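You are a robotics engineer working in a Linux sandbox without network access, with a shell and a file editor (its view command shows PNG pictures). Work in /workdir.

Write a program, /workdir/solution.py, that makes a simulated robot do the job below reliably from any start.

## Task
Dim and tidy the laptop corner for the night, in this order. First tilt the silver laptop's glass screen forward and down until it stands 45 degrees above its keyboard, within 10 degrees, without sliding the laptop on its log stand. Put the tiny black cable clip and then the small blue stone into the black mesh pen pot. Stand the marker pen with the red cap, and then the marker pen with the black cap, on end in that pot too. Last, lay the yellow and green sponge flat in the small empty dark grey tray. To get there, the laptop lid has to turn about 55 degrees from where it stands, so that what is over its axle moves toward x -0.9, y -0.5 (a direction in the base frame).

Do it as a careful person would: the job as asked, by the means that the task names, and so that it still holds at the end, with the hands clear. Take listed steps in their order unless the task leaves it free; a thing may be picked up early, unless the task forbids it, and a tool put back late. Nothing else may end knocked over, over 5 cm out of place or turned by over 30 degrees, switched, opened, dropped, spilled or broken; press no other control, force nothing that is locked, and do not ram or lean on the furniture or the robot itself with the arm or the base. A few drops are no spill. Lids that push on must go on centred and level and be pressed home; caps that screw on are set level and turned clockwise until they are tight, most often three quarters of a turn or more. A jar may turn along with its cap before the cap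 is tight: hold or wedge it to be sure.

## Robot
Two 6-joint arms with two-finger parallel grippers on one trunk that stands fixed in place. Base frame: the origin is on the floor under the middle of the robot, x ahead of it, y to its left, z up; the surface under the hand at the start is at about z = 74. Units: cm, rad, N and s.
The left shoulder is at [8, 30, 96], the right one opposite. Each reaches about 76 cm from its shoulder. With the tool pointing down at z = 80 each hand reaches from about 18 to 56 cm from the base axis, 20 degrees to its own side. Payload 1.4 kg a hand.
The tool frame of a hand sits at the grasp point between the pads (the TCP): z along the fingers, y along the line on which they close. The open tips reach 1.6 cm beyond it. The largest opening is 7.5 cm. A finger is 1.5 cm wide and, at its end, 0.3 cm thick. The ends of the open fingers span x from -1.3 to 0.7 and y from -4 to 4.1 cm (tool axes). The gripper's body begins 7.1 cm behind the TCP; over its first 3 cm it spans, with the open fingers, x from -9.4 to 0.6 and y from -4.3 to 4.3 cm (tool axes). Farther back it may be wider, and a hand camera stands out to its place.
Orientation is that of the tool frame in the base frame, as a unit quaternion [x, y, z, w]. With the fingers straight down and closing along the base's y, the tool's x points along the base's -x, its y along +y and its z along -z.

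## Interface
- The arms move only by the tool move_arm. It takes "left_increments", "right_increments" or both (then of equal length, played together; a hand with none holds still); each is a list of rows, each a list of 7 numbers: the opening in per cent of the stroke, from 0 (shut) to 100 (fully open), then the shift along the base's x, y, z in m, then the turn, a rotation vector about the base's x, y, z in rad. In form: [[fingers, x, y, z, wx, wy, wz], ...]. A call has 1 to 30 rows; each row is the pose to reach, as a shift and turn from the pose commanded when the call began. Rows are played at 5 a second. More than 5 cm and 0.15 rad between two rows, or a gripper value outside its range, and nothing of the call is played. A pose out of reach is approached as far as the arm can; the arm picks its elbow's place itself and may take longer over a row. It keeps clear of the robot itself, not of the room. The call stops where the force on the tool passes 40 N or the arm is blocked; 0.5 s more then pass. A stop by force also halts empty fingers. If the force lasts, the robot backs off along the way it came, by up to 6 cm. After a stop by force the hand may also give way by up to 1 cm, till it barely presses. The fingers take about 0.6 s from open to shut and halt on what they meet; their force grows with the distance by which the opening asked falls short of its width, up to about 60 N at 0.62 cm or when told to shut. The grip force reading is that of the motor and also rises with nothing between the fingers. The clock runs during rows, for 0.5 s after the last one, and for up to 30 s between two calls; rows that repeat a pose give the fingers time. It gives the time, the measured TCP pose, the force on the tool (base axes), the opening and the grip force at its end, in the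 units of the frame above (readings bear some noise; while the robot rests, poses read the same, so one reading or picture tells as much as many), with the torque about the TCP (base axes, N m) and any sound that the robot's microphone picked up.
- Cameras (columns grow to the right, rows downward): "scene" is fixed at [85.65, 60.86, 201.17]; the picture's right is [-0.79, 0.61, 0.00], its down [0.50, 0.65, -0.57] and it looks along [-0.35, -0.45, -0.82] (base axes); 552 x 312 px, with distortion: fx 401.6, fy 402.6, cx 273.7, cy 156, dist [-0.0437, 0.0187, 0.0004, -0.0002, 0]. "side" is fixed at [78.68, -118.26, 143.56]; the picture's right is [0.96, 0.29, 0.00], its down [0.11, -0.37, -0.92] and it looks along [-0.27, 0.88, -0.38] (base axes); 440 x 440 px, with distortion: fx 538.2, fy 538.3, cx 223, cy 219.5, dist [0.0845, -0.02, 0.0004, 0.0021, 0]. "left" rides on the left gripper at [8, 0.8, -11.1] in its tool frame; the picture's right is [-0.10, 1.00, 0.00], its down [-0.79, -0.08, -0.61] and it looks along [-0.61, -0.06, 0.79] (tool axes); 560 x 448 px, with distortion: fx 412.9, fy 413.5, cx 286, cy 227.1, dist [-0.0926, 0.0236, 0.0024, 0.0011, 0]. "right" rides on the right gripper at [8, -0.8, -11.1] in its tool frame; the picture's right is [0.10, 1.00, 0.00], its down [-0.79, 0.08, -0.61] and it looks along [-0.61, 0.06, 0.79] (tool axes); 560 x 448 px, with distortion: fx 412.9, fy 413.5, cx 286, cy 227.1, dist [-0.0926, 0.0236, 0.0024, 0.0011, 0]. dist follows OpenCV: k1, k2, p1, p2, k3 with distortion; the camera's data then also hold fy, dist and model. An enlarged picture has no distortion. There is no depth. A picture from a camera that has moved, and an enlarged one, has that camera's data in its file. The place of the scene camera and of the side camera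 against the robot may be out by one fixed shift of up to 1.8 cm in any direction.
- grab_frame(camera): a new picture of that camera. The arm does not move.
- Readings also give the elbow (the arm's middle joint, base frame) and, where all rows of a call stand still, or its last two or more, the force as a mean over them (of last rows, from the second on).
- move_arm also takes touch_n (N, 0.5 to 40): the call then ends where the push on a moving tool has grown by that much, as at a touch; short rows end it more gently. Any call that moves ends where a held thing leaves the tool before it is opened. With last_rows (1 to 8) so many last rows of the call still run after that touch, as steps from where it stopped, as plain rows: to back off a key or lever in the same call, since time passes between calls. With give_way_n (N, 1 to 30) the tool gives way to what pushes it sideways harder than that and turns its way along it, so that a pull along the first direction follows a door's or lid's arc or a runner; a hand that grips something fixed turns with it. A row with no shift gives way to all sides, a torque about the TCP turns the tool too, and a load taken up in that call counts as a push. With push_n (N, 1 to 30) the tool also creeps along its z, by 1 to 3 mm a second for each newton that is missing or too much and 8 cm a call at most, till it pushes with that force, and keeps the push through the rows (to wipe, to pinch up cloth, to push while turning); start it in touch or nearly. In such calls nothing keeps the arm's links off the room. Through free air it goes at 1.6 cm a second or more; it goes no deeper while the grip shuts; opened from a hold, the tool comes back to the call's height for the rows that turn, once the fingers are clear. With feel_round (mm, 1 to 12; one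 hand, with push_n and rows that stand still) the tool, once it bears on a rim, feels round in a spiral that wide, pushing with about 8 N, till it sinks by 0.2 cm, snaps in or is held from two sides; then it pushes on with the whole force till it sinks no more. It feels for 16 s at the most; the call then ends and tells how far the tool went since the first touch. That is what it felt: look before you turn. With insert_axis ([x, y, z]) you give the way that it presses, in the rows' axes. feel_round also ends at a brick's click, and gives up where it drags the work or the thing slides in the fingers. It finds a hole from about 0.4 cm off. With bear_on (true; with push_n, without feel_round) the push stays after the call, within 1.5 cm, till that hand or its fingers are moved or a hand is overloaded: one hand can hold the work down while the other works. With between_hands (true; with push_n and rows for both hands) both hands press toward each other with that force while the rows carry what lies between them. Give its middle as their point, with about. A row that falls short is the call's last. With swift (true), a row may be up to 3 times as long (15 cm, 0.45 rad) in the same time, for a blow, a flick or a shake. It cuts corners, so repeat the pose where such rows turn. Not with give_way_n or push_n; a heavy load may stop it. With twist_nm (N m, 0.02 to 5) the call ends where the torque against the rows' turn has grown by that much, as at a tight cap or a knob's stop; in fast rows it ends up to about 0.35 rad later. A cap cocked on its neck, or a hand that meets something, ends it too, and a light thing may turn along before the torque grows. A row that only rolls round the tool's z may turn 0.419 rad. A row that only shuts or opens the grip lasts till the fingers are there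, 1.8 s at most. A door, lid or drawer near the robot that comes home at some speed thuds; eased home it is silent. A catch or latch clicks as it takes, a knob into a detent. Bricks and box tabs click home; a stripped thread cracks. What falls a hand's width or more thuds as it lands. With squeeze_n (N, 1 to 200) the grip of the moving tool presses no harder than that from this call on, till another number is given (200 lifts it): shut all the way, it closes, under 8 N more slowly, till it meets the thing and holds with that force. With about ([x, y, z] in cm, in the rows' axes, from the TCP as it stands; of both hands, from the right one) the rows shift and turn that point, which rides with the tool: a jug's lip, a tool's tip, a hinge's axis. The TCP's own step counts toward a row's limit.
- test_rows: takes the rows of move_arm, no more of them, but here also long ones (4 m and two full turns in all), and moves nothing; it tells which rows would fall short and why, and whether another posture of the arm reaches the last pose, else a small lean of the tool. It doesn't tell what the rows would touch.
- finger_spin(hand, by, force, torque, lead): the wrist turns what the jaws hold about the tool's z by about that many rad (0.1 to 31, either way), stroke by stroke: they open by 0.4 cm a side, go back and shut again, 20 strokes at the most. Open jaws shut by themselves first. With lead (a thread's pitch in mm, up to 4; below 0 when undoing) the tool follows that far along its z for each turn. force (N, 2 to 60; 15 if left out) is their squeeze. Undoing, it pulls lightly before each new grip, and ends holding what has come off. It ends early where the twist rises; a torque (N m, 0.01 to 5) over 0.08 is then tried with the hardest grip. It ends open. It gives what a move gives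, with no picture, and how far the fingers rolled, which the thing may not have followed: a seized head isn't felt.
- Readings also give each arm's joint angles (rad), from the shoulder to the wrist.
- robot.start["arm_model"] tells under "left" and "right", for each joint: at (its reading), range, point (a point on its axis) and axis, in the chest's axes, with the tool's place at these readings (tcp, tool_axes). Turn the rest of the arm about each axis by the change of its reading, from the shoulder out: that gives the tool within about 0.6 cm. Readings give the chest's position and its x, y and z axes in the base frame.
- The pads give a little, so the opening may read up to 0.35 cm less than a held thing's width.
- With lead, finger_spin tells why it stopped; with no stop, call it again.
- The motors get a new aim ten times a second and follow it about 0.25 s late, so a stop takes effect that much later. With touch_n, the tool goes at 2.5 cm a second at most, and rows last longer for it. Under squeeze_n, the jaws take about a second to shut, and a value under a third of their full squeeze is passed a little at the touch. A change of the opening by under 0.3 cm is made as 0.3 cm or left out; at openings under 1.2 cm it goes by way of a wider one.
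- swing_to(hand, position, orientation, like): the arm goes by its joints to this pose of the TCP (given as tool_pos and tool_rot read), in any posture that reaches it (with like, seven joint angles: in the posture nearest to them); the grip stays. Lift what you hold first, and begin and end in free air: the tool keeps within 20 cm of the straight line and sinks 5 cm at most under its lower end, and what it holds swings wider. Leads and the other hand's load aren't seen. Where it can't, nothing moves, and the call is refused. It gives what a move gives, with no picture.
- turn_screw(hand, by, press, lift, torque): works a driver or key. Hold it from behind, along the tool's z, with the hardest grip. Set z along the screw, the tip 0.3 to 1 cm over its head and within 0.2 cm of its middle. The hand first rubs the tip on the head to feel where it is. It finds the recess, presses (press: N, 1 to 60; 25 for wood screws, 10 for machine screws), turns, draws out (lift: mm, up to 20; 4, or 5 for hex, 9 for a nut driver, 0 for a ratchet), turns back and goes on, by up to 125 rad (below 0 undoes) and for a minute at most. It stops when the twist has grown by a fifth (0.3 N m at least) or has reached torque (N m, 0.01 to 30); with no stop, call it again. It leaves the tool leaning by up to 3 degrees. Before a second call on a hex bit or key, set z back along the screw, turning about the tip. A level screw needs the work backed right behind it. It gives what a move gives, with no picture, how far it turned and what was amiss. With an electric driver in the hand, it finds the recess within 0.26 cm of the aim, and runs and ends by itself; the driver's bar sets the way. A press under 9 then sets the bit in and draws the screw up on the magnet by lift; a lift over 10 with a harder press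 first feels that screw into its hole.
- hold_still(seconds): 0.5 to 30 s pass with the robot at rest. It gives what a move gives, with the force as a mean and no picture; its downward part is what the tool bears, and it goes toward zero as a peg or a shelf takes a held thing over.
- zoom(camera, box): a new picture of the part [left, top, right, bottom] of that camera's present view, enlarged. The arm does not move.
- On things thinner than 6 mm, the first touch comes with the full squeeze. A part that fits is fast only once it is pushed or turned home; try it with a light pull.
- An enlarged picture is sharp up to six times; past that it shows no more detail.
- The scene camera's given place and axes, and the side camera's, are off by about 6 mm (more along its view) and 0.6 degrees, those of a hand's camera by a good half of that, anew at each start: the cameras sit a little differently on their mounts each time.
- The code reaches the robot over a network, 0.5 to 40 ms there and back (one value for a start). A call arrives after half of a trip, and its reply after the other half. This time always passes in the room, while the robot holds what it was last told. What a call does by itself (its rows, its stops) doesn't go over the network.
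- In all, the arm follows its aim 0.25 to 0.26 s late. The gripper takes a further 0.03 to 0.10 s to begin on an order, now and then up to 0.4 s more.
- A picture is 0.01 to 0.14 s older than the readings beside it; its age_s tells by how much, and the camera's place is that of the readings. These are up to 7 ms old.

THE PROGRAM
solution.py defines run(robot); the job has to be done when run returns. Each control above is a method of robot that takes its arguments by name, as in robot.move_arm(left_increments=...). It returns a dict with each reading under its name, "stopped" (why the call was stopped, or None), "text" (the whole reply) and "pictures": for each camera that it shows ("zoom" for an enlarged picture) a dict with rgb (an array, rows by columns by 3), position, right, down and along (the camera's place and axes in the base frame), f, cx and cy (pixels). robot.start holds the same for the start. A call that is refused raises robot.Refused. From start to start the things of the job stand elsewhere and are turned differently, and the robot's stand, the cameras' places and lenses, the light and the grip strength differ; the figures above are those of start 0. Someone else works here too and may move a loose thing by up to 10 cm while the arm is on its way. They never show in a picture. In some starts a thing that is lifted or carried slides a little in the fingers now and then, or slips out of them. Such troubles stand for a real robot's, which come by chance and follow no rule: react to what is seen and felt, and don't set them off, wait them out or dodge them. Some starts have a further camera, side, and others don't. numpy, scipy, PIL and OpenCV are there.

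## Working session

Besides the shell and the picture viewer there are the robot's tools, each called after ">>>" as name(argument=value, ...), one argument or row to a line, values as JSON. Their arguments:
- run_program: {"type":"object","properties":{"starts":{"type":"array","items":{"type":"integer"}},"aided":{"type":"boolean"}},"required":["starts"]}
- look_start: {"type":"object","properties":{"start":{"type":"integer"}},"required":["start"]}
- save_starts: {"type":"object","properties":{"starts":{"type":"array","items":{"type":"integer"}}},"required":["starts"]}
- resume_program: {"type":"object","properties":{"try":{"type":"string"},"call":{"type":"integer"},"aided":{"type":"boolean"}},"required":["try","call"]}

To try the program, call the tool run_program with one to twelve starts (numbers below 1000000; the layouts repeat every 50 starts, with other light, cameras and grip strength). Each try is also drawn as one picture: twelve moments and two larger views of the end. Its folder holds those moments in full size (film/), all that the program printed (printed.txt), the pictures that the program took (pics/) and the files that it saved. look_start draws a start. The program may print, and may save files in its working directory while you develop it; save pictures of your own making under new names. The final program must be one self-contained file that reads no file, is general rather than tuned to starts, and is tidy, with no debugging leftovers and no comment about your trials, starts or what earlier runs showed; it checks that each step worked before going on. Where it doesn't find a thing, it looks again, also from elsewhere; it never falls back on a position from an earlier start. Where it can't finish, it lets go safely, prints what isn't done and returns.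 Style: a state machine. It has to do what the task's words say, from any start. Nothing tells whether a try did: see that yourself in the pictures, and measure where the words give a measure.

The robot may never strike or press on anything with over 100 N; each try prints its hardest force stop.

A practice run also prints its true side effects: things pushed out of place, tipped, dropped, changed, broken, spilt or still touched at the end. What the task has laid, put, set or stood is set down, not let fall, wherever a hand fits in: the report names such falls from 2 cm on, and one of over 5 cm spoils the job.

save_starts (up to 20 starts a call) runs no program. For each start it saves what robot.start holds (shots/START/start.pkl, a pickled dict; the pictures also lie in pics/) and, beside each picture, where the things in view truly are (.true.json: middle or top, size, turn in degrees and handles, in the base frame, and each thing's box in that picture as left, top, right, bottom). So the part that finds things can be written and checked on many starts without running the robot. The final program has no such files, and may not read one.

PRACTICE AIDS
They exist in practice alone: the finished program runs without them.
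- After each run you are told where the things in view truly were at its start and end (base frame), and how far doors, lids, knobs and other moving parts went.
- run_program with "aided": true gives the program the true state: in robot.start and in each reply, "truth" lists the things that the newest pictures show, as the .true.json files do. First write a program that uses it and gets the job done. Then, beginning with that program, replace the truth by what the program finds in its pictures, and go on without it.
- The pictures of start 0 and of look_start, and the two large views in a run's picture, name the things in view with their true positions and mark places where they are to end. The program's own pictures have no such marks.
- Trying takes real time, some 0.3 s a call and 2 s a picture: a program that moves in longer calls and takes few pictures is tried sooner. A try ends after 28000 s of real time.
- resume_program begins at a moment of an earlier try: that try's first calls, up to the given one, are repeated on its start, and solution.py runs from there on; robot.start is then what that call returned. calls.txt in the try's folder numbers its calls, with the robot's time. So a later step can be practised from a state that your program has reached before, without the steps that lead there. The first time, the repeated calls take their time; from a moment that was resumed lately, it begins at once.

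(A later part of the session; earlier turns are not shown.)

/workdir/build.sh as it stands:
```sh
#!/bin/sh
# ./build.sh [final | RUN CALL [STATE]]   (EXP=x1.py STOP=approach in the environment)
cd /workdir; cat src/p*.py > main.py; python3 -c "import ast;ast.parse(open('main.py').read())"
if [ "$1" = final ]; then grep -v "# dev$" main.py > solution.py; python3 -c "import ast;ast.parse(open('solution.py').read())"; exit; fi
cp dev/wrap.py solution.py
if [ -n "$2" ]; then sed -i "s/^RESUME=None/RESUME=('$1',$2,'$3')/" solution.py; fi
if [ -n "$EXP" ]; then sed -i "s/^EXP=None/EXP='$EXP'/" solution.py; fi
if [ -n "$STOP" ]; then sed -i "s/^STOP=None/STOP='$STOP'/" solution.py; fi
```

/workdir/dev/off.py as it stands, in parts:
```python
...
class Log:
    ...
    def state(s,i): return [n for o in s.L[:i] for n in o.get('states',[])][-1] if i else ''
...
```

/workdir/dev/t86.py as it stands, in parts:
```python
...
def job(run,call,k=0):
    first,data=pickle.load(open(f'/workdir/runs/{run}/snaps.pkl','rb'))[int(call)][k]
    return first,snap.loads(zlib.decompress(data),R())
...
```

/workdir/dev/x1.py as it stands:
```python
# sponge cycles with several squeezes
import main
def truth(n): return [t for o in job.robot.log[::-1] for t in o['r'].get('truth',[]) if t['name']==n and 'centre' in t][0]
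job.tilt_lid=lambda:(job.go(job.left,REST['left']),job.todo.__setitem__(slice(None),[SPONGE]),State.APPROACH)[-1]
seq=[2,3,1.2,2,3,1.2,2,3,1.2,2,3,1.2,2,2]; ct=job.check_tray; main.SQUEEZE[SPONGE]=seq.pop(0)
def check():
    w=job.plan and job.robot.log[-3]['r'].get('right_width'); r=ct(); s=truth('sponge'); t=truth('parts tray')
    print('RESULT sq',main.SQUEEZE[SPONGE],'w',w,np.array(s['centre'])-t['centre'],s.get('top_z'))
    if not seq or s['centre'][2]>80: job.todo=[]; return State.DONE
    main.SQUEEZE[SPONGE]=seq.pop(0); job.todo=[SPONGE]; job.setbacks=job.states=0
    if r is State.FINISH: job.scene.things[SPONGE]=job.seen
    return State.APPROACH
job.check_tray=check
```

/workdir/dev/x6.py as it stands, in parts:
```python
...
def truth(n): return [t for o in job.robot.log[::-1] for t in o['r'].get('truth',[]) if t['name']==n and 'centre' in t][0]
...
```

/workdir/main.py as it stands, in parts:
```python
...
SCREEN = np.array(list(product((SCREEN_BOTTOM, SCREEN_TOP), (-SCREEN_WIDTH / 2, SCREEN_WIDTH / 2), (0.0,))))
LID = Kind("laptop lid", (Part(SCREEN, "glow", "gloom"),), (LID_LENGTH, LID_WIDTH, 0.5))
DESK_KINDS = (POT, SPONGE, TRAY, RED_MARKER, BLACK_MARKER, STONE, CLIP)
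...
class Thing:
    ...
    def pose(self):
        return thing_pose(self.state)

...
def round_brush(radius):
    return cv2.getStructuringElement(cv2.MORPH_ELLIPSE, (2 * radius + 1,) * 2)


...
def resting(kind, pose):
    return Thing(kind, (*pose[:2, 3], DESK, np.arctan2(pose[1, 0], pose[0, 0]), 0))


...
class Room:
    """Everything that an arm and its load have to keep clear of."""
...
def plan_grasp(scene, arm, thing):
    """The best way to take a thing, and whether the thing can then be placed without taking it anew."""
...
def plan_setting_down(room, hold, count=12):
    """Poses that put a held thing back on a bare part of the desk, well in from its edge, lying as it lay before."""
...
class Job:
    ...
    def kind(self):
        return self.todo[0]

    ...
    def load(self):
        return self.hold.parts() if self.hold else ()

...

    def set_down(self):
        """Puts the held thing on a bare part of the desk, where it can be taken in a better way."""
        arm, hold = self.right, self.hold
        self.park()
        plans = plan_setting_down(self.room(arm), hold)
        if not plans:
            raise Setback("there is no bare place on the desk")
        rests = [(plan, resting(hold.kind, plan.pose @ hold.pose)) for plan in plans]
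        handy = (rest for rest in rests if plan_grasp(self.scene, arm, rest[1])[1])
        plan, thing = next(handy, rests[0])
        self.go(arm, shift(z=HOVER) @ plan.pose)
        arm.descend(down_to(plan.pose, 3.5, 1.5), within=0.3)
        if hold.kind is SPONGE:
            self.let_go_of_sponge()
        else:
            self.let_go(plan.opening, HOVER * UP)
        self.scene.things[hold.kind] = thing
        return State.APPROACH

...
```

```bash
cd /workdir/dev && cat > t114.py <<'E'
from t86 import *
import os,time
def front(S):
    bare = cv2.morphologyEx(S.bare.astype(np.uint8), cv2.MORPH_CLOSE, round_brush(3))
    _, labels = cv2.connectedComponents(cv2.morphologyEx(bare, cv2.MORPH_OPEN, round_brush(4)))
    desk = labels == np.bincount(labels.ravel(), labels.ravel() > 0).argmax()
    return MAP_X[0, np.argmax(desk.sum(axis=0) > 20 / CELL)]
for run in sys.argv[1:]:
    try: Sn=pickle.load(open(f'/workdir/runs/{run}/snaps.pkl','rb'))
    except Exception as e: continue
    G=Log(run); lid=[t for t in G.truth(0) if t['name']=='laptop lid']
    for c,l in Sn.items():
        for k,(n,_) in enumerate(l):
            if n=='set_down':
                try:
                    _,D=job(run,c,k); S=D['scene']; S.front=front(S); a=D['right']; h=D['hold']
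                    t=time.process_time()
                    plans=plan_setting_down(Room(S,a,h),h)
                    rests=[(p,resting(h.kind,p.pose@h.pose)) for p in plans]
                    i=next((i for i,r in enumerate(rests) if plan_grasp(S,a,r[1])[1]),None)
                    print(run,c,h.kind.name[:20],'front',round(S.front,1),'lid',lid and lid[0]['centre'][0],len(plans),i,rests and rests[i or 0][1].state[[0,1,3]].round(1),rests and round(rests[i or 0][0].score,1),round(time.process_time()-t,1),flush=True)
                except Exception as e: print(run,c,'ERR',repr(e)[:80])
E
ls -d ../runs/* | xargs -n1 basename | grep -E "^0(4[4-9]|5|6)" | while read r; do grep -q set_down ../runs/$r/trace.txt 2>/dev/null && echo $r; done | xargs -P4 -n2 python3 t114.py; nproc
```

```text
049_start170 125 marker with the blac front 26.1 lid 59.0 12 0 [ 40.1 -32.5   2.4] 6.2 5.6
044_start120 126 marker with the blac front 26.1 lid 59.0 12 0 [ 40.1 -32.5   2.4] 6.2 7.4
048_start83 173 marker with the blac front 29.4 lid 64.0 12 0 [ 39.4 -27.5   1.6] 6.3 8.2
045_start77 125 marker with the blac front 30.9 lid 64.0 12 0 [ 40.9 -27.5   1.6] 6.3 8.3
049_start183 128 marker with the blac front 30.6 lid 64.0 12 0 [ 40.6 -27.5   1.6] 6.3 7.9
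045_start72 126 marker with the blac front 26.1 lid 59.0 12 0 [ 38.1 -30.    1.6] 6.3 7.1
049_start112 125 marker with the blac front 30.9 lid 64.0 12 0 [ 44.9 -30.   -2.4] 6.0 8.0
048_start128 148 marker with the blac front 29.1 lid 64.0 12 0 [ 39.1 -27.5   1.6] 6.3 12.6
050_start202 168 marker with the blac front 25.8 lid 59.0 12 0 [ 37.8 -27.5   1.6] 6.4 8.2
053_start203 186 marker with the blac front 25.8 lid 50.5 12 0 [ 39.8 -30.    0.8] 6.3 7.4
050_start209 125 marker with the blac front 26.1 lid 59.0 12 0 [ 40.1 -27.5   0.8] 6.3 10.9
051_start217 68 blue stone front 30.0 lid 64.0 12 0 [ 40.  -22.5  -0. ] 6.1 2.1
060_start312 135 marker with the blac front 30.9 lid 64.0 12 0 [ 44.9 -30.   -2.4] 6.0 6.5
050_start203 145 marker with the blac front 25.8 lid 59.0 12 0 [ 39.8 -30.    0.8] 6.3 7.7
060_start310 143 marker with the blac front 21.0 lid 54.0 12 0 [ 37.  -27.5   1.6] 6.3 11.4
2
```

```bash
cd /workdir/dev && cat > t115.py <<'E'
from off import *
import collections
for run in sys.argv[1:]:
    try: G=Log(run)
    except Exception: continue
    lid=[t for t in G.truth(0) if t['name']=='laptop lid']
    if not lid or lid[0].get('centre',[0])[0] not in (54,59,64,54.3,59.3,64.3): continue
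    front=round(lid[0]['centre'][0])-32.5; o=[]
    for i in range(len(G.L)):
        for t in G.truth(i):
            if 'centre' in t and t['name'] in('marker pen','cable clip','blue stone','sponge') and t['centre'][2]>79 and t['centre'][0]-front<6 and G.L[i]['name']=='move_arm':
                o.append(f"{G.state(i)}:{t['name'][:3]}:{t['centre'][0]-front:.0f}")
    print(run,' '.join(o))
E
ls ../runs | grep -E "^0(4[89]|5[056]|6)" | xargs -P2 -n6 python3 t115.py
```

```text
049_start104 grasp:spo:5
049_start112 set_down:mar:1 grasp:mar:1 grasp:spo:5
049_start135 
049_start150 
049_start170 grasp:cab:5 grasp:blu:4
049_start183 grasp:cab:6 set_down:mar:4 grasp:mar:3
048_start101 grasp:cab:6 grasp:blu:2
048_start105 grasp:cab:2
048_start119 grasp:spo:3
048_start128 grasp:spo:2 aim:spo:0
048_start83 
048_start88 grasp:blu:4 grasp:mar:5 grasp:spo:5
050_start202 grasp:blu:4 grasp:spo:6
050_start203 grasp:cab:5 grasp:blu:1
050_start206 
050_start209 grasp:cab:3 grasp:blu:4
050_start211 grasp:cab:2
050_start214 grasp:cab:3
055_start265 grasp:cab:6
055_start266 grasp:spo:3
055_start267 grasp:spo:4
055_start271 grasp:cab:2 grasp:blu:4 grasp:spo:5
055_start274 
055_start275 grasp:blu:1
056_start286 grasp:spo:3
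056_start287 grasp:spo:5
056_start289 grasp:blu:3
056_start300 
056_start301 grasp:blu:2
056_start304 grasp:spo:5
060_start305 grasp:cab:2
060_start307 grasp:blu:6 grasp:mar:5
060_start308 grasp:blu:1
060_start310 
060_start312 set_down:mar:-0
060_start354 grasp:spo:5
```

```bash
cd /workdir && ./build.sh
```

```text
(no output)
```

>>> run_program(
  starts=[312,333,328,313,331,327],
  aided=true,
)

```text
start 312: the program ran to its end; ended at 495 s after 200 calls; force stops 0; side effects: none; picture: runs/061_start312/film.png
truly, at the start (base frame, cm): laptop lid middle [64.0, 27.9, 95.8], turned to 100.1 degrees (shut 0.0, open 125.0); cable clip middle [42.0, -32.0, 75.1], turned -32.0 degrees; pen pot middle [62.0, -7.0, 78.9], turned -90.0 degrees; blue stone middle [45.4, -15.0, 75.2], turned 16.0 degrees; marker pen middle [48.0, -32.4, 74.9], turned 101.0 degrees; pen pot top [62.0, -7.0, 74.4], turned -90.0 degrees; marker pen middle [59.0, -15.7, 74.9], turned -176.0 degrees; sponge middle [36.7, -23.3, 75.6]; parts tray top [59.8, -26.4, 74.3], turned 88.0 degrees; laptop control key middle [44.7, 32.0, 84.2], slid to -0.0 (shut 0.0, open 0.2); laptop function key middle [45.8, 30.1, 84.2], slid to -0.0 (shut 0.0, open 0.2); laptop alt key middle [46.9, 28.2, 84.2], slid to -0.0 (shut 0.0, open 0.2); laptop shift key middle [47.1, 32.1, 84.2], slid to -0.0 (shut 0.0, open 0.2); laptop z key middle [48.8, 29.3, 84.2], slid to -0.0 (shut 0.0, open 0.2); laptop caps key middle [48.5, 34.2, 84.2], slid to -0.0 (shut 0.0, open 0.2); laptop a key middle [49.6, 32.3, 84.2], slid to -0.0 (shut 0.0, open 0.2)
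truly, at the end (base frame, cm): laptop lid middle [54.8, 22.6, 91.9], turned to 39.6 degrees (shut 0.0, open 125.0); cable clip middle [63.4, -6.0, 75.5], turned -135.0 degrees; pen pot middle [61.9, -7.9, 78.9], turned -88.0 degrees; blue stone middle [63.1, -9.0, 75.8], turned -43.0 degrees; marker pen middle [60.2, -6.5, 81.2], turned 138.0 degrees; pen pot top [61.9, -7.9, 74.4], turned -88.0 degrees; marker pen middle [60.5, -9.5, 81.1], turned 20.0 degrees; sponge middle [59.4, -26.5, 76.0]; parts tray top [59.8, -26.4, 74.3], turned 88.0 degrees; laptop shift key middle [47.1, 32.1, 84.2], slid to -0.0 (shut 0.0, open 0.2); computer mouse middle [46.5, -53.1, 76.1], turned -92.0 degrees; computer mouse scroll wheel middle [49.2, -52.9, 76.7], turned to -0.0 degrees (shut 0.0, open 360.0); charging pad middle [56.2, -45.0, 74.5], turned -90.0 degrees; laptop space key middle [50.7, 21.6, 84.2], slid to -0.0 (shut 0.0, open 0.2); parts tray middle [59.8, -26.4, 74.8], turned 88.0 degrees; laptop middle [52.9, 19.5, 83.5], turned -60.0 degrees
truly, parts that move: laptop lid turns from 0 (shut) to 125 (open) degrees: 100.1 at the start, 39.6 to 100.1 on the way, 39.6 at the end; laptop control key slides from 0 (shut) to 2 (open) mm: -0 at the start, -0 to -0 on the way, -0 at the end; laptop function key slides from 0 (shut) to 2 (open) mm: -0 at the start, -0 to -0 on the way, -0 at the end; laptop alt key slides from 0 (shut) to 2 (open) mm: -0 at the start, -0 to -0 on the way, -0 at the end; laptop shift key slides from 0 (shut) to 2 (open) mm: -0 at the start, -0 to -0 on the way, -0 at the end; laptop z key slides from 0 (shut) to 2 (open) mm: -0 at the start, -0 to -0 on the way, -0 at the end; laptop caps key slides from 0 (shut) to 2 (open) mm: -0 at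 the start, -0 to -0 on the way, -0 at the end; laptop a key slides from 0 (shut) to 2 (open) mm: -0 at the start, -0 to -0 on the way, -0 at the end
{'OPENBLAS_NUM_THREADS': '1', 'OMP_NUM_THREADS': '1'} 2
Setback in APPROACH: a pose is out of reach
cpu 87 calls 201 MB 448

start 333: the program ran to its end; ended at 474 s after 194 calls; force stops 0; side effects: none; picture: runs/061_start333/film.png
truly, at the start (base frame, cm): laptop lid middle [64.0, 27.9, 95.8], turned to 100.1 degrees (shut 0.0, open 125.0); cable clip middle [37.6, -28.4, 75.1], turned -162.0 degrees; pen pot middle [59.2, -9.6, 78.9], turned 173.0 degrees; blue stone middle [38.3, -3.6, 75.2], turned -98.0 degrees; marker pen middle [40.1, -19.5, 74.9], turned 2.0 degrees; pen pot top [59.2, -9.6, 74.4], turned 173.0 degrees; marker pen middle [48.2, -10.7, 74.9], turned 50.0 degrees; sponge middle [38.0, -12.0, 75.6]; parts tray top [59.1, -29.7, 74.3], turned 161.0 degrees; laptop control key middle [44.7, 32.0, 84.2], slid to -0.0 (shut 0.0, open 0.2); laptop function key middle [45.8, 30.1, 84.2], slid to -0.0 (shut 0.0, open 0.2); laptop alt key middle [46.9, 28.2, 84.2], slid to -0.0 (shut 0.0, open 0.2); laptop shift key middle [47.1, 32.1, 84.2], slid to -0.0 (shut 0.0, open 0.2); laptop z key middle [48.8, 29.3, 84.2], slid to -0.0 (shut 0.0, open 0.2); laptop caps key middle [48.5, 34.2, 84.2], slid to -0.0 (shut 0.0, open 0.2); laptop a key middle [49.6, 32.3, 84.2], slid to -0.0 (shut 0.0, open 0.2)
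truly, at the end (base frame, cm): laptop lid middle [55.5, 23.1, 92.9], turned to 46.2 degrees (shut 0.0, open 125.0); cable clip middle [56.6, -9.5, 75.5], turned 109.0 degrees; pen pot middle [59.0, -8.7, 78.9], turned 173.0 degrees; blue stone middle [59.8, -7.2, 75.8], turned 78.0 degrees; marker pen middle [60.1, -10.8, 81.2], turned -67.0 degrees; pen pot top [59.0, -8.7, 74.4], turned 173.0 degrees; marker pen middle [57.6, -7.2, 81.1], turned 17.0 degrees; sponge middle [58.7, -29.7, 76.0]; parts tray top [59.1, -29.7, 74.3], turned 161.0 degrees; laptop shift key middle [47.1, 32.1, 84.2], slid to -0.0 (shut 0.0, open 0.2); computer mouse middle [46.5, -53.1, 76.1], turned -92.0 degrees; computer mouse scroll wheel middle [49.2, -52.9, 76.7], turned to -0.0 degrees (shut 0.0, open 360.0); laptop c key middle [51.0, 25.5, 84.2], slid to -0.0 (shut 0.0, open 0.2); charging pad middle [56.2, -45.0, 74.5], turned -90.0 degrees; laptop f key middle [52.8, 26.6, 84.2], slid to -0.0 (shut 0.0, open 0.2); laptop r key middle [54.7, 27.6, 84.2], slid to -0.0 (shut 0.0, open 0.2)
truly, parts that move: laptop lid turns from 0 (shut) to 125 (open) degrees: 100.1 at the start, 46.2 to 100.1 on the way, 46.2 at the end; laptop control key slides from 0 (shut) to 2 (open) mm: -0 at the start, -0 to -0 on the way, -0 at the end; laptop function key slides from 0 (shut) to 2 (open) mm: -0 at the start, -0 to -0 on the way, -0 at the end; laptop alt key slides from 0 (shut) to 2 (open) mm: -0 at the start, -0 to -0 on the way, -0 at the end; laptop shift key slides from 0 (shut) to 2 (open) mm: -0 at the start, -0 to -0 on the way, -0 at the end; laptop z key slides from 0 (shut) to 2 (open) mm: -0 at the start, -0 to -0 on the way, -0 at the end; laptop caps key slides from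 0 (shut) to 2 (open) mm: -0 at the start, -0 to -0 on the way, -0 at the end; laptop a key slides from 0 (shut) to 2 (open) mm: -0 at the start, -0 to -0 on the way, -0 at the end
{'OPENBLAS_NUM_THREADS': '1', 'OMP_NUM_THREADS': '1'} 2
cpu 79 calls 195 MB 448

start 328: the program ran to its end; ended at 574 s after 226 calls; force stops 0; side effects: none; picture: runs/061_start328/film.png
truly, at the start (base frame, cm): laptop lid middle [64.0, 32.9, 95.8], turned to 100.1 degrees (shut 0.0, open 125.0); cable clip middle [42.1, -20.5, 75.1], turned 89.0 degrees; pen pot middle [62.2, -11.3, 78.9], turned -94.0 degrees; blue stone middle [40.0, 3.0, 75.2], turned -90.0 degrees; marker pen middle [41.3, -11.3, 74.9], turned -80.0 degrees; pen pot top [62.2, -11.3, 74.4], turned -94.0 degrees; marker pen middle [46.8, -1.5, 74.9], turned 1.0 degrees; sponge middle [34.0, -7.6, 75.6]; parts tray top [50.5, -21.1, 74.3], turned 85.0 degrees; laptop alt key middle [46.9, 33.2, 84.2], slid to -0.0 (shut 0.0, open 0.2); laptop function key middle [45.8, 35.1, 84.2], slid to -0.0 (shut 0.0, open 0.2); laptop control key middle [44.7, 37.0, 84.2], slid to -0.0 (shut 0.0, open 0.2); laptop z key middle [48.8, 34.3, 84.2], slid to -0.0 (shut 0.0, open 0.2); laptop shift key middle [47.1, 37.1, 84.2], slid to -0.0 (shut 0.0, open 0.2); laptop x key middle [49.9, 32.4, 84.2], slid to -0.0 (shut 0.0, open 0.2); laptop c key middle [51.0, 30.5, 84.2], slid to -0.0 (shut 0.0, open 0.2)
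truly, at the end (base frame, cm): laptop lid middle [55.0, 27.8, 92.3], turned to 42.0 degrees (shut 0.0, open 125.0); cable clip middle [60.4, -11.5, 75.2], turned -66.0 degrees; pen pot middle [62.5, -11.2, 78.9], turned -95.0 degrees; blue stone middle [64.5, -11.6, 75.8], turned 80.0 degrees; marker pen middle [61.5, -9.5, 81.2], turned 122.0 degrees; pen pot top [62.5, -11.2, 74.4], turned -95.0 degrees; marker pen middle [61.7, -13.1, 81.1], turned 86.0 degrees; sponge middle [50.6, -21.7, 76.0]; parts tray top [50.5, -21.1, 74.3], turned 85.0 degrees; laptop shift key middle [47.1, 37.1, 84.2], slid to -0.0 (shut 0.0, open 0.2); computer mouse middle [46.5, -48.1, 76.1], turned -92.0 degrees; computer mouse scroll wheel middle [49.2, -47.9, 76.7], turned to -0.0 degrees (shut 0.0, open 360.0); laptop x key middle [49.9, 32.4, 84.2], slid to -0.0 (shut 0.0, open 0.2); laptop e key middle [53.6, 34.5, 84.2], slid to -0.0 (shut 0.0, open 0.2); parts tray middle [50.5, -21.1, 74.8], turned 85.0 degrees; laptop three key middle [55.5, 35.6, 84.2], slid to -0.0 (shut 0.0, open 0.2)
truly, parts that move: laptop lid turns from 0 (shut) to 125 (open) degrees: 100.1 at the start, 42 to 100.1 on the way, 42 at the end; laptop alt key slides from 0 (shut) to 2 (open) mm: -0 at the start, -0 to -0 on the way, -0 at the end; laptop function key slides from 0 (shut) to 2 (open) mm: -0 at the start, -0 to -0 on the way, -0 at the end; laptop control key slides from 0 (shut) to 2 (open) mm: -0 at the start, -0 to -0 on the way, -0 at the end; laptop z key slides from 0 (shut) to 2 (open) mm: -0 at the start, -0 to -0 on the way, -0 at the end; laptop shift key slides from 0 (shut) to 2 (open) mm: -0 at the start, -0 to -0 on the way, -0 at the end; laptop x key slides from 0 (shut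) to 2 (open) mm: -0 at the start, -0 to -0 on the way, -0 at the end; laptop c key slides from 0 (shut) to 2 (open) mm: -0 at the start, -0 to -0 on the way, -0 at the end
{'OPENBLAS_NUM_THREADS': '1', 'OMP_NUM_THREADS': '1'} 2
Setback in APPROACH: the marker with the black cap is not where it was
cpu 99 calls 227 MB 472

start 313: the program ran to its end; ended at 460 s after 183 calls; force stops 0; side effects: none; picture: runs/061_start313/film.png
truly, at the start (base frame, cm): laptop lid middle [64.0, 27.9, 95.8], turned to 100.1 degrees (shut 0.0, open 125.0); cable clip middle [36.4, -27.2, 75.1], turned -115.0 degrees; pen pot middle [60.5, -8.6, 78.9], turned 1.0 degrees; blue stone middle [41.7, -6.2, 75.2], turned -36.0 degrees; marker pen middle [37.4, -33.9, 74.9], turned 8.0 degrees; pen pot top [60.5, -8.6, 74.4], turned 1.0 degrees; marker pen middle [52.8, -9.1, 74.9], turned 78.0 degrees; sponge middle [37.2, -16.4, 75.6]; parts tray top [58.3, -28.0, 74.3], turned -129.0 degrees; laptop control key middle [44.7, 32.0, 84.2], slid to -0.0 (shut 0.0, open 0.2); laptop function key middle [45.8, 30.1, 84.2], slid to -0.0 (shut 0.0, open 0.2); laptop alt key middle [46.9, 28.2, 84.2], slid to -0.0 (shut 0.0, open 0.2); laptop shift key middle [47.1, 32.1, 84.2], slid to -0.0 (shut 0.0, open 0.2); laptop z key middle [48.8, 29.3, 84.2], slid to -0.0 (shut 0.0, open 0.2); laptop caps key middle [48.5, 34.2, 84.2], slid to -0.0 (shut 0.0, open 0.2); laptop a key middle [49.6, 32.3, 84.2], slid to -0.0 (shut 0.0, open 0.2)
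truly, at the end (base frame, cm): laptop lid middle [55.1, 22.8, 92.3], turned to 42.3 degrees (shut 0.0, open 125.0); cable clip middle [59.0, -6.3, 75.5], turned 74.0 degrees; pen pot middle [60.9, -7.6, 78.9], turned 8.0 degrees; blue stone middle [62.4, -6.5, 75.6], turned -132.0 degrees; marker pen middle [60.6, -6.8, 80.6], turned 56.0 degrees; pen pot top [60.9, -7.6, 74.4], turned 8.0 degrees; marker pen middle [62.0, -7.4, 80.6], turned -125.0 degrees; sponge middle [57.9, -28.0, 76.0]; parts tray top [58.1, -28.0, 74.3], turned -129.0 degrees; laptop shift key middle [47.1, 32.1, 84.2], slid to -0.0 (shut 0.0, open 0.2); computer mouse middle [46.5, -53.1, 76.1], turned -92.0 degrees; computer mouse scroll wheel middle [49.2, -52.9, 76.7], turned to -0.0 degrees (shut 0.0, open 360.0); charging pad middle [56.2, -45.0, 74.5], turned -90.0 degrees; parts tray middle [58.1, -28.0, 74.8], turned -129.0 degrees; laptop space key middle [50.7, 21.6, 84.2], slid to -0.0 (shut 0.0, open 0.2); laptop middle [52.9, 19.5, 83.5], turned -60.0 degrees
truly, parts that move: laptop lid turns from 0 (shut) to 125 (open) degrees: 100.1 at the start, 42.3 to 100.1 on the way, 42.3 at the end; laptop control key slides from 0 (shut) to 2 (open) mm: -0 at the start, -0 to -0 on the way, -0 at the end; laptop function key slides from 0 (shut) to 2 (open) mm: -0 at the start, -0 to -0 on the way, -0 at the end; laptop alt key slides from 0 (shut) to 2 (open) mm: -0 at the start, -0 to -0 on the way, -0 at the end; laptop shift key slides from 0 (shut) to 2 (open) mm: -0 at the start, -0 to -0 on the way, -0 at the end; laptop z key slides from 0 (shut) to 2 (open) mm: -0 at the start, -0 to -0 on the way, -0 at the end; laptop caps key slides from 0 (shut) to 2 (open) mm: -0 at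 the start, -0 to -0 on the way, -0 at the end; laptop a key slides from 0 (shut) to 2 (open) mm: -0 at the start, -0 to -0 on the way, -0 at the end
{'OPENBLAS_NUM_THREADS': '1', 'OMP_NUM_THREADS': '1'} 2
cpu 85 calls 184 MB 439

start 331: the program ran to its end; ended at 467 s after 186 calls; force stops 0; side effects: none; picture: runs/061_start331/film.png
truly, at the start (base frame, cm): laptop lid middle [59.0, 32.9, 95.8], turned to 100.1 degrees (shut 0.0, open 125.0); cable clip middle [38.9, -12.9, 75.1], turned 105.0 degrees; pen pot middle [54.2, -3.2, 78.9], turned -178.0 degrees; blue stone middle [32.8, 0.3, 75.2], turned -60.0 degrees; marker pen middle [34.0, -19.7, 74.9], turned -176.0 degrees; pen pot top [54.2, -3.2, 74.4], turned -178.0 degrees; marker pen middle [47.1, -6.9, 74.9], turned 86.0 degrees; sponge middle [30.2, -9.5, 75.6]; parts tray top [55.2, -26.0, 74.3], turned 76.0 degrees; laptop caps key middle [43.5, 39.2, 84.2], slid to -0.0 (shut 0.0, open 0.2); laptop control key middle [39.7, 37.0, 84.2], slid to -0.0 (shut 0.0, open 0.2); laptop tab key middle [45.3, 40.2, 84.2], slid to -0.0 (shut 0.0, open 0.2); laptop shift key middle [42.1, 37.1, 84.2], slid to -0.0 (shut 0.0, open 0.2); charging pad middle [51.2, -40.0, 74.5], turned -90.0 degrees; laptop a key middle [44.6, 37.3, 84.2], slid to -0.0 (shut 0.0, open 0.2); laptop function key middle [40.8, 35.1, 84.2], slid to -0.0 (shut 0.0, open 0.2)
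truly, at the end (base frame, cm): laptop lid middle [50.1, 27.8, 92.4], turned to 42.8 degrees (shut 0.0, open 125.0); cable clip middle [52.9, -4.5, 75.5], turned 119.0 degrees; pen pot middle [53.8, -2.6, 78.9], turned -179.0 degrees; blue stone middle [55.1, -3.7, 75.6], turned -76.0 degrees; marker pen middle [53.0, -0.4, 81.1], turned -54.0 degrees; pen pot top [53.8, -2.6, 74.4], turned -179.0 degrees; marker pen middle [52.1, -2.4, 81.1], turned 44.0 degrees; sponge middle [54.9, -26.1, 76.0]; parts tray top [55.2, -26.0, 74.3], turned 76.0 degrees; laptop shift key middle [42.1, 37.1, 84.2], slid to -0.0 (shut 0.0, open 0.2); computer mouse middle [41.5, -48.1, 76.1], turned -92.0 degrees; computer mouse scroll wheel middle [44.2, -47.9, 76.7], turned to -0.0 degrees (shut 0.0, open 360.0); charging pad middle [51.2, -40.0, 74.5], turned -90.0 degrees; laptop space key middle [45.7, 26.6, 84.2], slid to -0.0 (shut 0.0, open 0.2); laptop middle [47.9, 24.5, 83.5], turned -60.0 degrees; laptop n key middle [49.3, 24.8, 84.2], slid to -0.0 (shut 0.0, open 0.2)
truly, parts that move: laptop lid turns from 0 (shut) to 125 (open) degrees: 100.1 at the start, 42.8 to 100.1 on the way, 42.8 at the end; laptop caps key slides from 0 (shut) to 2 (open) mm: -0 at the start, -0 to -0 on the way, -0 at the end; laptop control key slides from 0 (shut) to 2 (open) mm: -0 at the start, -0 to -0 on the way, -0 at the end; laptop tab key slides from 0 (shut) to 2 (open) mm: -0 at the start, -0 to -0 on the way, -0 at the end; laptop shift key slides from 0 (shut) to 2 (open) mm: -0 at the start, -0 to -0 on the way, -0 at the end; laptop a key slides from 0 (shut) to 2 (open) mm: -0 at the start, -0 to -0 on the way, -0 at the end; laptop function key slides from 0 (shut) to 2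 (open) mm: -0 at the start, -0 to -0 on the way, -0 at the end; computer mouse scroll wheel turns from 0 (shut) to 360 (open) degrees: -0 at the start, -0 to -0 on the way, -0 at the end
{'OPENBLAS_NUM_THREADS': '1', 'OMP_NUM_THREADS': '1'} 2
cpu 74 calls 187 MB 448

start 327: the program ran to its end; ended at 546 s after 211 calls; force stops 0; side effects: none; picture: runs/061_start327/film.png
truly, at the start (base frame, cm): laptop lid middle [64.0, 27.9, 95.8], turned to 100.1 degrees (shut 0.0, open 125.0); cable clip middle [35.3, -32.1, 75.1], turned 85.0 degrees; pen pot middle [59.8, -10.0, 78.9], turned 79.0 degrees; blue stone middle [35.6, -4.0, 75.2], turned -165.0 degrees; marker pen middle [41.6, -24.6, 74.9], turned 33.0 degrees; pen pot top [59.8, -10.0, 74.4], turned 79.0 degrees; marker pen middle [48.6, -10.8, 74.9], turned -124.0 degrees; sponge middle [38.0, -12.0, 75.6]; parts tray top [57.4, -26.6, 74.3], turned 58.0 degrees; laptop control key middle [44.7, 32.0, 84.2], slid to -0.0 (shut 0.0, open 0.2); laptop function key middle [45.8, 30.1, 84.2], slid to -0.0 (shut 0.0, open 0.2); laptop alt key middle [46.9, 28.2, 84.2], slid to -0.0 (shut 0.0, open 0.2); laptop shift key middle [47.1, 32.1, 84.2], slid to -0.0 (shut 0.0, open 0.2); laptop z key middle [48.8, 29.3, 84.2], slid to -0.0 (shut 0.0, open 0.2); laptop caps key middle [48.5, 34.2, 84.2], slid to -0.0 (shut 0.0, open 0.2); laptop a key middle [49.6, 32.3, 84.2], slid to -0.0 (shut 0.0, open 0.2)
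truly, at the end (base frame, cm): laptop lid middle [55.3, 22.9, 92.6], turned to 44.5 degrees (shut 0.0, open 125.0); cable clip middle [59.5, -12.1, 75.2], turned -14.0 degrees; pen pot middle [59.7, -10.0, 78.9], turned 76.0 degrees; blue stone middle [61.4, -9.8, 75.8], turned 151.0 degrees; marker pen middle [58.1, -8.4, 81.2], turned 141.0 degrees; pen pot top [59.7, -10.0, 74.4], turned 76.0 degrees; marker pen middle [57.6, -10.8, 81.1], turned 57.0 degrees; sponge middle [57.3, -26.9, 76.0]; parts tray top [57.4, -26.6, 74.3], turned 58.0 degrees; laptop shift key middle [47.1, 32.1, 84.2], slid to -0.0 (shut 0.0, open 0.2); computer mouse middle [46.5, -53.1, 76.1], turned -92.0 degrees; computer mouse scroll wheel middle [49.2, -52.9, 76.7], turned to -0.0 degrees (shut 0.0, open 360.0); charging pad middle [56.2, -45.0, 74.5], turned -90.0 degrees; parts tray middle [57.4, -26.6, 74.8], turned 58.0 degrees; laptop space key middle [50.7, 21.6, 84.2], slid to -0.0 (shut 0.0, open 0.2); laptop middle [52.9, 19.5, 83.5], turned -60.0 degrees
truly, parts that move: laptop lid turns from 0 (shut) to 125 (open) degrees: 100.1 at the start, 44.5 to 100.1 on the way, 44.5 at the end; laptop control key slides from 0 (shut) to 2 (open) mm: -0 at the start, -0 to -0 on the way, -0 at the end; laptop function key slides from 0 (shut) to 2 (open) mm: -0 at the start, -0 to -0 on the way, -0 at the end; laptop alt key slides from 0 (shut) to 2 (open) mm: -0 at the start, -0 to -0 on the way, -0 at the end; laptop shift key slides from 0 (shut) to 2 (open) mm: -0 at the start, -0 to -0 on the way, -0 at the end; laptop z key slides from 0 (shut) to 2 (open) mm: -0 at the start, -0 to -0 on the way, -0 at the end; laptop caps key slides from 0 (shut) to 2 (open) mm: -0 at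 the start, -0 to -0 on the way, -0 at the end; laptop a key slides from 0 (shut) to 2 (open) mm: -0 at the start, -0 to -0 on the way, -0 at the end
{'OPENBLAS_NUM_THREADS': '1', 'OMP_NUM_THREADS': '1'} 2
Setback in GRASP: stopped in row 6 (right hand): the held thing left the tool; the commanded pose is now the measured one
cpu 107 calls 212 MB 459
```

```bash
cd /workdir; cut -c1-200 runs/061_start313/trace.txt | tail -22; cd dev && cat t111.py | head -20; python3 t111.py 061_start313 95 160 | cut -c1-200 | tail -60
```

```text
[0 t0] survey [17 t27] find_lid [27 t55] tilt_lid [36 t55] check_lid The screen stands at 43 degrees.
Done: tilt the laptop's screen to 45 degrees.
[38 t104] approach [42 t112] grasp [47 t125] aim [49 t129] put_in [57 t146] check_pot lying [ 1. -1.] [-1.5   1.25] [-1.18  2.61] Done: put the cable clip into the pot.
[61 t151] approach [65 t162] grasp [70 t174] aim [72 t180] put_in [80 t198] check_pot lying [1.25 0.25] [-1.    1.75] [2.44 2.05] Done: put the blue stone into the pot.
[84 t203] approach [88 t216] grasp [93 t228] aim lying [1. 0.] [-1.    1.75] [2.33 2.22] [97 t235] offer align 0.99 [ 0.43 -1.71 -1.2 ]
pot 0.96 [-0.11  0.05  0.  ] held 0.86 [-0.09 -0.02  0.   -0.02 -0.03]
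[100 t240] stand short 0.23 spot [-1.4  -2.42  0.4 ] score 5.1
ends [-0.45 -0.98  0.76 -1.36 -2.4  14.1 ]
[114 t273] check_pot lying [1.25 1.  ] [-1.25  1.75] [1.51 1.86] standing red 0.68 [-1.03 -1.03  0.8  -2.1  -2.1  13.35]
Done: stand the marker with the red cap in the pot.
[118 t289] approach [122 t311] grasp [127 t323] aim lying [1.75 0.75] [-1.25  1.75] [2.2  1.61] standing red 0.77 [-1.24 -1.03  0.8  -2.57 -2.1  13.32]
[132 t342] offer align 0.89 [-0.69 -0.38  0.  ]
pot 0.89 [-0.21  0.21  0.  ] held 0.85 [ 0.49 -0.01  0.03  0.01 -0.12]
[135 t351] stand short -0.31 spot [ 0.72 -2.7   0.4 ] score 0.4
ends [ 0.29 -1.17  0.34  3.    0.05 13.45]
[151 t390] check_pot lying [1.25 1.25] [-1.5  1.5] [1.05 1.78] standing red 0.74 [-1.72 -1.84  0.76  0.81  3.21 12.07]
standing bla 0.53 [ 1.8  -0.92  0.79  1.66  1.71 13.15]
Done: stand the marker with the black cap in the pot.
[155 t403] approach [159 t412] grasp [164 t423] aim [166 t426] lay [172 t439] release laid 0.99 [-0.33 -0.12  0.54  1.57 -0.  ] [177 t446] check_tray laid 0.85 [-0.6   0.17  0.5   1.59  0.03] sponge [
Done: lay the sponge in the tray.
[181 t454] finish 
from off import *
G=Log(sys.argv[1])
for i in range(int(sys.argv[2]),int(sys.argv[3])):
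    o=G.L[i]; T=[t for t in G.truth(i) if 'centre' in t]; P=[t for t in T if t['name']=='pen pot']
    if not P or o['name']!='move_arm': continue
    p=np.array(P[0]['centre'])*[1,1,0]+[0,0,74]; s=f"{i} pot {p[:2]} tcp {np.array(o['r']['right_tool_pos'])-p}"
    for t in T:
        if t['name']=='blue stone': s+=f" stone {(np.array(t['centre'])-p)[:2]}"
        if t['name']=='marker pen':
            a=np.radians(t['tilt']); ax=np.r_[np.cos(a)*toward(np.radians(t['yaw']))[:2],np.sin(a)]; c=np.array(t['centre'])-p
            s+=f" | pen {c.round(1)} t{t['tilt']} y{t['yaw']:.0f}"
    print(s.replace('  ',' '))
96 pot [60.7 -8.5] tcp [-15.52  6.78 18.15] stone [1.1 0.4] | pen [-18.8  4.6 14.3] t33 y23 | pen [-7.9 -0.6 0.9] t0 y78
98 pot [60.7 -8.5] tcp [-0.88 1.46 25.58] stone [1.1 0.4] | pen [-0.4 0.7 19.9] t82 y64 | pen [-7.9 -0.6 0.9] t0 y78
99 pot [60.7 -8.5] tcp [-0.89 1.41 25.49] stone [1.1 0.4] | pen [-0.4 0.6 19.9] t82 y64 | pen [-7.9 -0.6 0.9] t0 y78
101 pot [60.7 -8.5] tcp [-0.8  1.53 24.37] stone [1.1 0.4] | pen [-0.1 0.5 18.7] t83 y70 | pen [-7.9 -0.6 0.9] t0 y78
102 pot [60.7 -8.5] tcp [-0.88 1.52 23.13] stone [1.1 0.4] | pen [-0.2 0.7 17.5] t83 y70 | pen [-7.9 -0.6 0.9] t0 y78
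103 pot [60.7 -8.5] tcp [-0.94 1.67 21.21] stone [1.1 0.4] | pen [-0.2 0.7 15.6] t84 y71 | pen [-7.9 -0.6 0.9] t0 y78
104 pot [60.7 -8.5] tcp [-1.62 0.4 18.94] stone [1.1 0.4] | pen [-1. -0.3 13.4] t83 y70 | pen [-7.9 -0.6 0.9] t0 y78
105 pot [60.7 -8.5] tcp [-1.84 -0.51 16.48] stone [1.1 0.4] | pen [-1.3 -1.3 10.9] t83 y69 | pen [-7.9 -0.6 0.9] t0 y78
106 pot [60.7 -8.5] tcp [-1.87 -0.28 14.16] stone [1.1 0.4] | pen [-1.2 -1.3 8.6] t83 y70 | pen [-7.9 -0.6 0.9] t0 y78
107 pot [60.7 -8.5] tcp [-1.93 -0.54 13.33] stone [1.1 0.3] | pen [-1.3 -1.4 7.8] t84 y71 | pen [-7.9 -0.6 0.9] t0 y78
108 pot [60.7 -8.5] tcp [-2.84 -1.21 13.12] stone [1.4 0.5] | pen [-1.4 -0.7 7.7] t97 y-135 | pen [-7.9 -0.6 0.9] t0 y78
109 pot [60.7 -8.5] tcp [-2.67 -1.57 13.2 ] stone [1.4 0.5] | pen [-1.3 -1.1 7.7] t97 y-132 | pen [-7.9 -0.6 0.9] t0 y78
110 pot [60.7 -8.5] tcp [-3.  -2.17 13.62] stone [1.4 0.5] | pen [-1.6 -1.6 8.1] t97 y-132 | pen [-7.9 -0.6 0.9] t0 y78
111 pot [60.7 -8.5] tcp [-3.06 -2.15 13.37] stone [1.4 0.5] | pen [-1.6 -1.6 8. ] t97 y-134 | pen [-7.9 -0.6 0.9] t0 y78
112 pot [60.7 -8.5] tcp [-3.04 -2.18 13.39] stone [1.4 0.5] | pen [-1.8 -1.6 7.2] t98 y-143 | pen [-7.9 -0.6 0.9] t0 y78
113 pot [60.7 -8.5] tcp [-3.47 -2.63 19.3 ] stone [1.4 0.5] | pen [-1.8 -1.6 7.2] t98 y-143 | pen [-7.9 -0.6 0.9] t0 y78
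114 pot [60.7 -8.5] tcp [-3.48 -2.65 19.3 ] stone [1.4 0.5] | pen [-1.8 -1.6 7.2] t98 y-143 | pen [-7.9 -0.6 0.9] t0 y78
115 pot [60.7 -8.5] tcp [-8.51 -2.8 15.92] stone [1.4 0.5] | pen [-1.8 -1.6 7.2] t98 y-143 | pen [-7.9 -0.6 0.9] t0 y78
117 pot [60.7 -8.5] tcp [-12.1  1.91 22.01] stone [1.4 0.5] | pen [-1.8 -1.6 7.2] t98 y-143 | pen [-7.9 -0.6 0.9] t0 y78
119 pot [60.7 -8.5] tcp [-10.02 -6.74 27.58] stone [1.4 0.5] | pen [-1.8 -1.6 7.2] t98 y-143 | pen [-7.9 -0.6 0.9] t0 y78
121 pot [60.7 -8.5] tcp [-9.5 -5.62 7.53] stone [1.4 0.5] | pen [-1.8 -1.6 7.2] t98 y-143 | pen [-7.9 -0.6 0.9] t0 y78
123 pot [60.7 -8.5] tcp [-9.11 -5.17 5.54] stone [1.4 0.5] | pen [-1.8 -1.6 7.2] t98 y-143 | pen [-7.9 -0.6 0.9] t0 y78
124 pot [60.7 -8.5] tcp [-9.12 -5.28 3.76] stone [1.4 0.5] | pen [-1.8 -1.6 7.2] t98 y-143 | pen [-7.9 -0.6 0.9] t0 y78
125 pot [60.7 -8.5] tcp [-8.97 -5.14 1.7 ] stone [1.4 0.5] | pen [-1.8 -1.6 7.2] t98 y-143 | pen [-7.9 -0.6 0.9] t0 y78
126 pot [60.7 -8.5] tcp [-9.05 -5.09 1.61] stone [1.4 0.5] | pen [-1.8 -1.6 7.2] t98 y-143 | pen [-8. -0.5 0.9] t0 y78
127 pot [60.7 -8.5] tcp [-9.33 -5.51 7.35] stone [1.4 0.5] | pen [-1.8 -1.6 7.2] t98 y-143 | pen [-8.3 -0.7 6.5] t1 y78
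128 pot [60.7 -8.5] tcp [-15.26 -18.25 26.24] stone [1.4 0.5] | pen [-1.8 -1.6 7.2] t98 y-143 | pen [-18.2 -18.7 21.8] t47 y-173
129 pot [60.7 -8.5] tcp [ -2.47 -10.53 16.15] stone [1.4 0.5] | pen [-1.8 -1.6 7.2] t98 y-143 | pen [ -4.6 -11.7 11. ] t56 y-158
131 pot [60.7 -8.5] tcp [-16.14  6.97 18.95] stone [1.4 0.5] | pen [-1.8 -1.6 7.2] t98 y-143 | pen [-18.1  5.7 13.5] t57 y-157
133 pot [60.7 -8.5] tcp [ 1.09 3.02 27.36] stone [1.4 0.5] | pen [-1.8 -1.6 7.2] t98 y-143 | pen [ 1.8 2. 21.3] t83 y-98
134 pot [60.7 -8.5] tcp [ 1.08 2.99 27.37] stone [1.4 0.5] | pen [-1.8 -1.6 7.2] t98 y-143 | pen [ 1.8 2. 21.3] t83 y-98
136 pot [60.7 -8.5] tcp [ 1.16 3.71 27.35] stone [1.4 0.5] | pen [-1.8 -1.6 7.2] t98 y-143 | pen [ 1.5 2.2 21.4] t78 y-115
138 pot [60.7 -8.5] tcp [ 0.96 3.42 24.5 ] stone [1.4 0.5] | pen [-1.8 -1.6 7.2] t98 y-143 | pen [ 1.  2.1 18.5] t76 y-119
140 pot [60.7 -8.5] tcp [ 1.01 3.75 23.33] stone [1.4 0.5] | pen [-1.8 -1.6 7.2] t98 y-143 | pen [ 1.3 2.1 17.3] t77 y-116
141 pot [60.7 -8.5] tcp [ 1.05 3.64 21.47] stone [1.4 0.5] | pen [-1.8 -1.6 7.2] t98 y-143 | pen [ 1.1 2.3 15.4] t77 y-118
142 pot [60.7 -8.5] tcp [ 1.57 2.38 19.26] stone [1.4 0.5] | pen [-1.8 -1.6 7.2] t98 y-143 | pen [ 1.7 1.1 13.2] t77 y-117
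143 pot [60.7 -8.5] tcp [ 0.71 1.  16.63] stone [1.4 0.5] | pen [-2. -1.3 7.2] t99 y-161 | pen [ 0.8 -0.4 10.6] t77 y-116
144 pot [60.7 -8.5] tcp [ 0.83 1.02 15.2 ] stone [1.4 0.5] | pen [-0.2 1.3 6.9] t73 y71 | pen [ 0.9 -0.3 9.3] t78 y-116
145 pot [60.7 -8.5] tcp [ 0.77 0.7 13.05] stone [1.4 0.5] | pen [-0.2 1.3 6.9] t73 y69 | pen [ 0.8 -0.7 7.2] t76 y-118
146 pot [60.7 -8.5] tcp [ 1.21 0.09 13.46] stone [1.6 0.9] | pen [-0.5 1.  6.7] t63 y52 | pen [ 0.8 -0.4 7.4] t76 y-153
147 pot [60.7 -8.5] tcp [ 1.35 0.19 14.03] stone [1.6 1. ] | pen [-0.5 1.  6.7] t63 y53 | pen [ 1. -0.3 8. ] t77 y-154
148 pot [60.8 -8.3] tcp [ 1.19 0.02 13.5 ] stone [1.6 0.9] | pen [-0.5 1.  6.7] t63 y54 | pen [ 0.9 -0.5 7.5] t77 y-154
149 pot [60.9 -7.6] tcp [ 1.2 -0.55 13.6 ] stone [1.5 1.1] | pen [-0.3 0.8 6.6] t60 y56 | pen [1.1 0.2 6.6] t66 y-125
150 pot [60.9 -7.6] tcp [ 2.29 0.1 20.09] stone [1.5 1.1] | pen [-0.3 0.8 6.6] t60 y56 | pen [1.1 0.2 6.6] t66 y-125
151 pot [60.9 -7.6] tcp [ 2.3  0.12 20.1 ] stone [1.5 1.1] | pen [-0.3 0.8 6.6] t60 y56 | pen [1.1 0.2 6.6] t66 y-125
152 pot [60.9 -7.6] tcp [-9.09 -3.78 15.58] stone [1.5 1.1] | pen [-0.3 0.8 6.6] t60 y56 | pen [1.1 0.2 6.6] t66 y-125
154 pot [60.9 -7.6] tcp [-12.48  0.93 22.46] stone [1.5 1.1] | pen [-0.3 0.8 6.6] t60 y56 | pen [1.1 0.2 6.6] t66 y-125
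156 pot [60.9 -7.6] tcp [-27.11 -10.45 10.31] stone [1.5 1.1] | pen [-0.3 0.8 6.6] t60 y56 | pen [1.1 0.2 6.6] t66 y-125
158 pot [60.9 -7.6] tcp [-24.2  -8.84  9.35] stone [1.5 1.1] | pen [-0.3 0.8 6.6] t60 y56 | pen [1.1 0.2 6.6] t66 y-125
```

```bash
cd /workdir && rm -rf dev/src_v8 && cp -r src dev/src_v8 && ./build.sh final; wc -l solution.py; awk 'length>120' solution.py; cat dev/unused.py; python3 dev/unused.py; python3 -m pyflakes solution.py 2>&1 | head; grep -n -i -E "truth|open\(|pickle|dev|start [0-9]|trial|debug|TODO|runs/" solution.py; grep -n "print(" solution.py
```

```text
2282 solution.py
import ast,re,collections
src=open('/workdir/solution.py').read(); t=ast.parse(src)
words=collections.Counter(re.findall(r'[A-Za-z_]\w*',src))
for n in ast.walk(t):
    if isinstance(n,(ast.FunctionDef,ast.ClassDef)) and words[n.name]<2: print('def',n.name)
    if isinstance(n,ast.alias) and words[n.name]<2: print('import',n.name)
    if isinstance(n,ast.FunctionDef):
        st={x.id for x in ast.walk(n) if isinstance(x,ast.Name) and isinstance(x.ctx,ast.Store)}|{a.arg for a in n.args.args}; ld={x.id for x in ast.walk(n) if isinstance(x,ast.Name) and isinstance(x.ctx,ast.Load)}
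        if st-ld-{'_','self'}: print(n.name,st-ld-{'_','self'})
for n in t.body:
    if isinstance(n,ast.Assign):
        for x in ast.walk(n.targets[0]):
            if isinstance(x,ast.Name) and words[x.id]<2: print('const',x.id)
for a in set(re.findall(r'self\.(\w+)',src)):
    if len(re.findall(r'\.'+a+r'\b',src))<2 and words[a]<3: print('attr',a)
import numpy
def tilt_lid
def check_lid
def approach
def grasp
def put_in
def offer
def release
def check_pot
def check_tray
def recover
def finish
attr watch
attr find_fallen
attr lies_free
attr find_desk_colour
attr set_down
python3.13: No module named pyflakes
1806:        self.todo = list(STEPS)
1835:        for kind in self.todo:
1842:        return self.todo[0]
1853:        print(f"Done: {STEPS[self.todo.pop(0)]}.")
1857:        return State.APPROACH if self.todo else State.FINISH
812:def footprint(kind, yaw):
833:    scores = np.array([fft.irfft2(seen * footprint(kind, yaw)) for yaw in yaws])
1825:                print(f"Setback in {state.name}: {trouble}")
1836:            print(f"Not done: {STEPS[kind]}.")
1853:        print(f"Done: {STEPS[self.todo.pop(0)]}.")
2014:        print(f"The screen stands at {angle / DEG:.0f} degrees.")
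2199:        print("The sponge has not stayed in the tray.")
```

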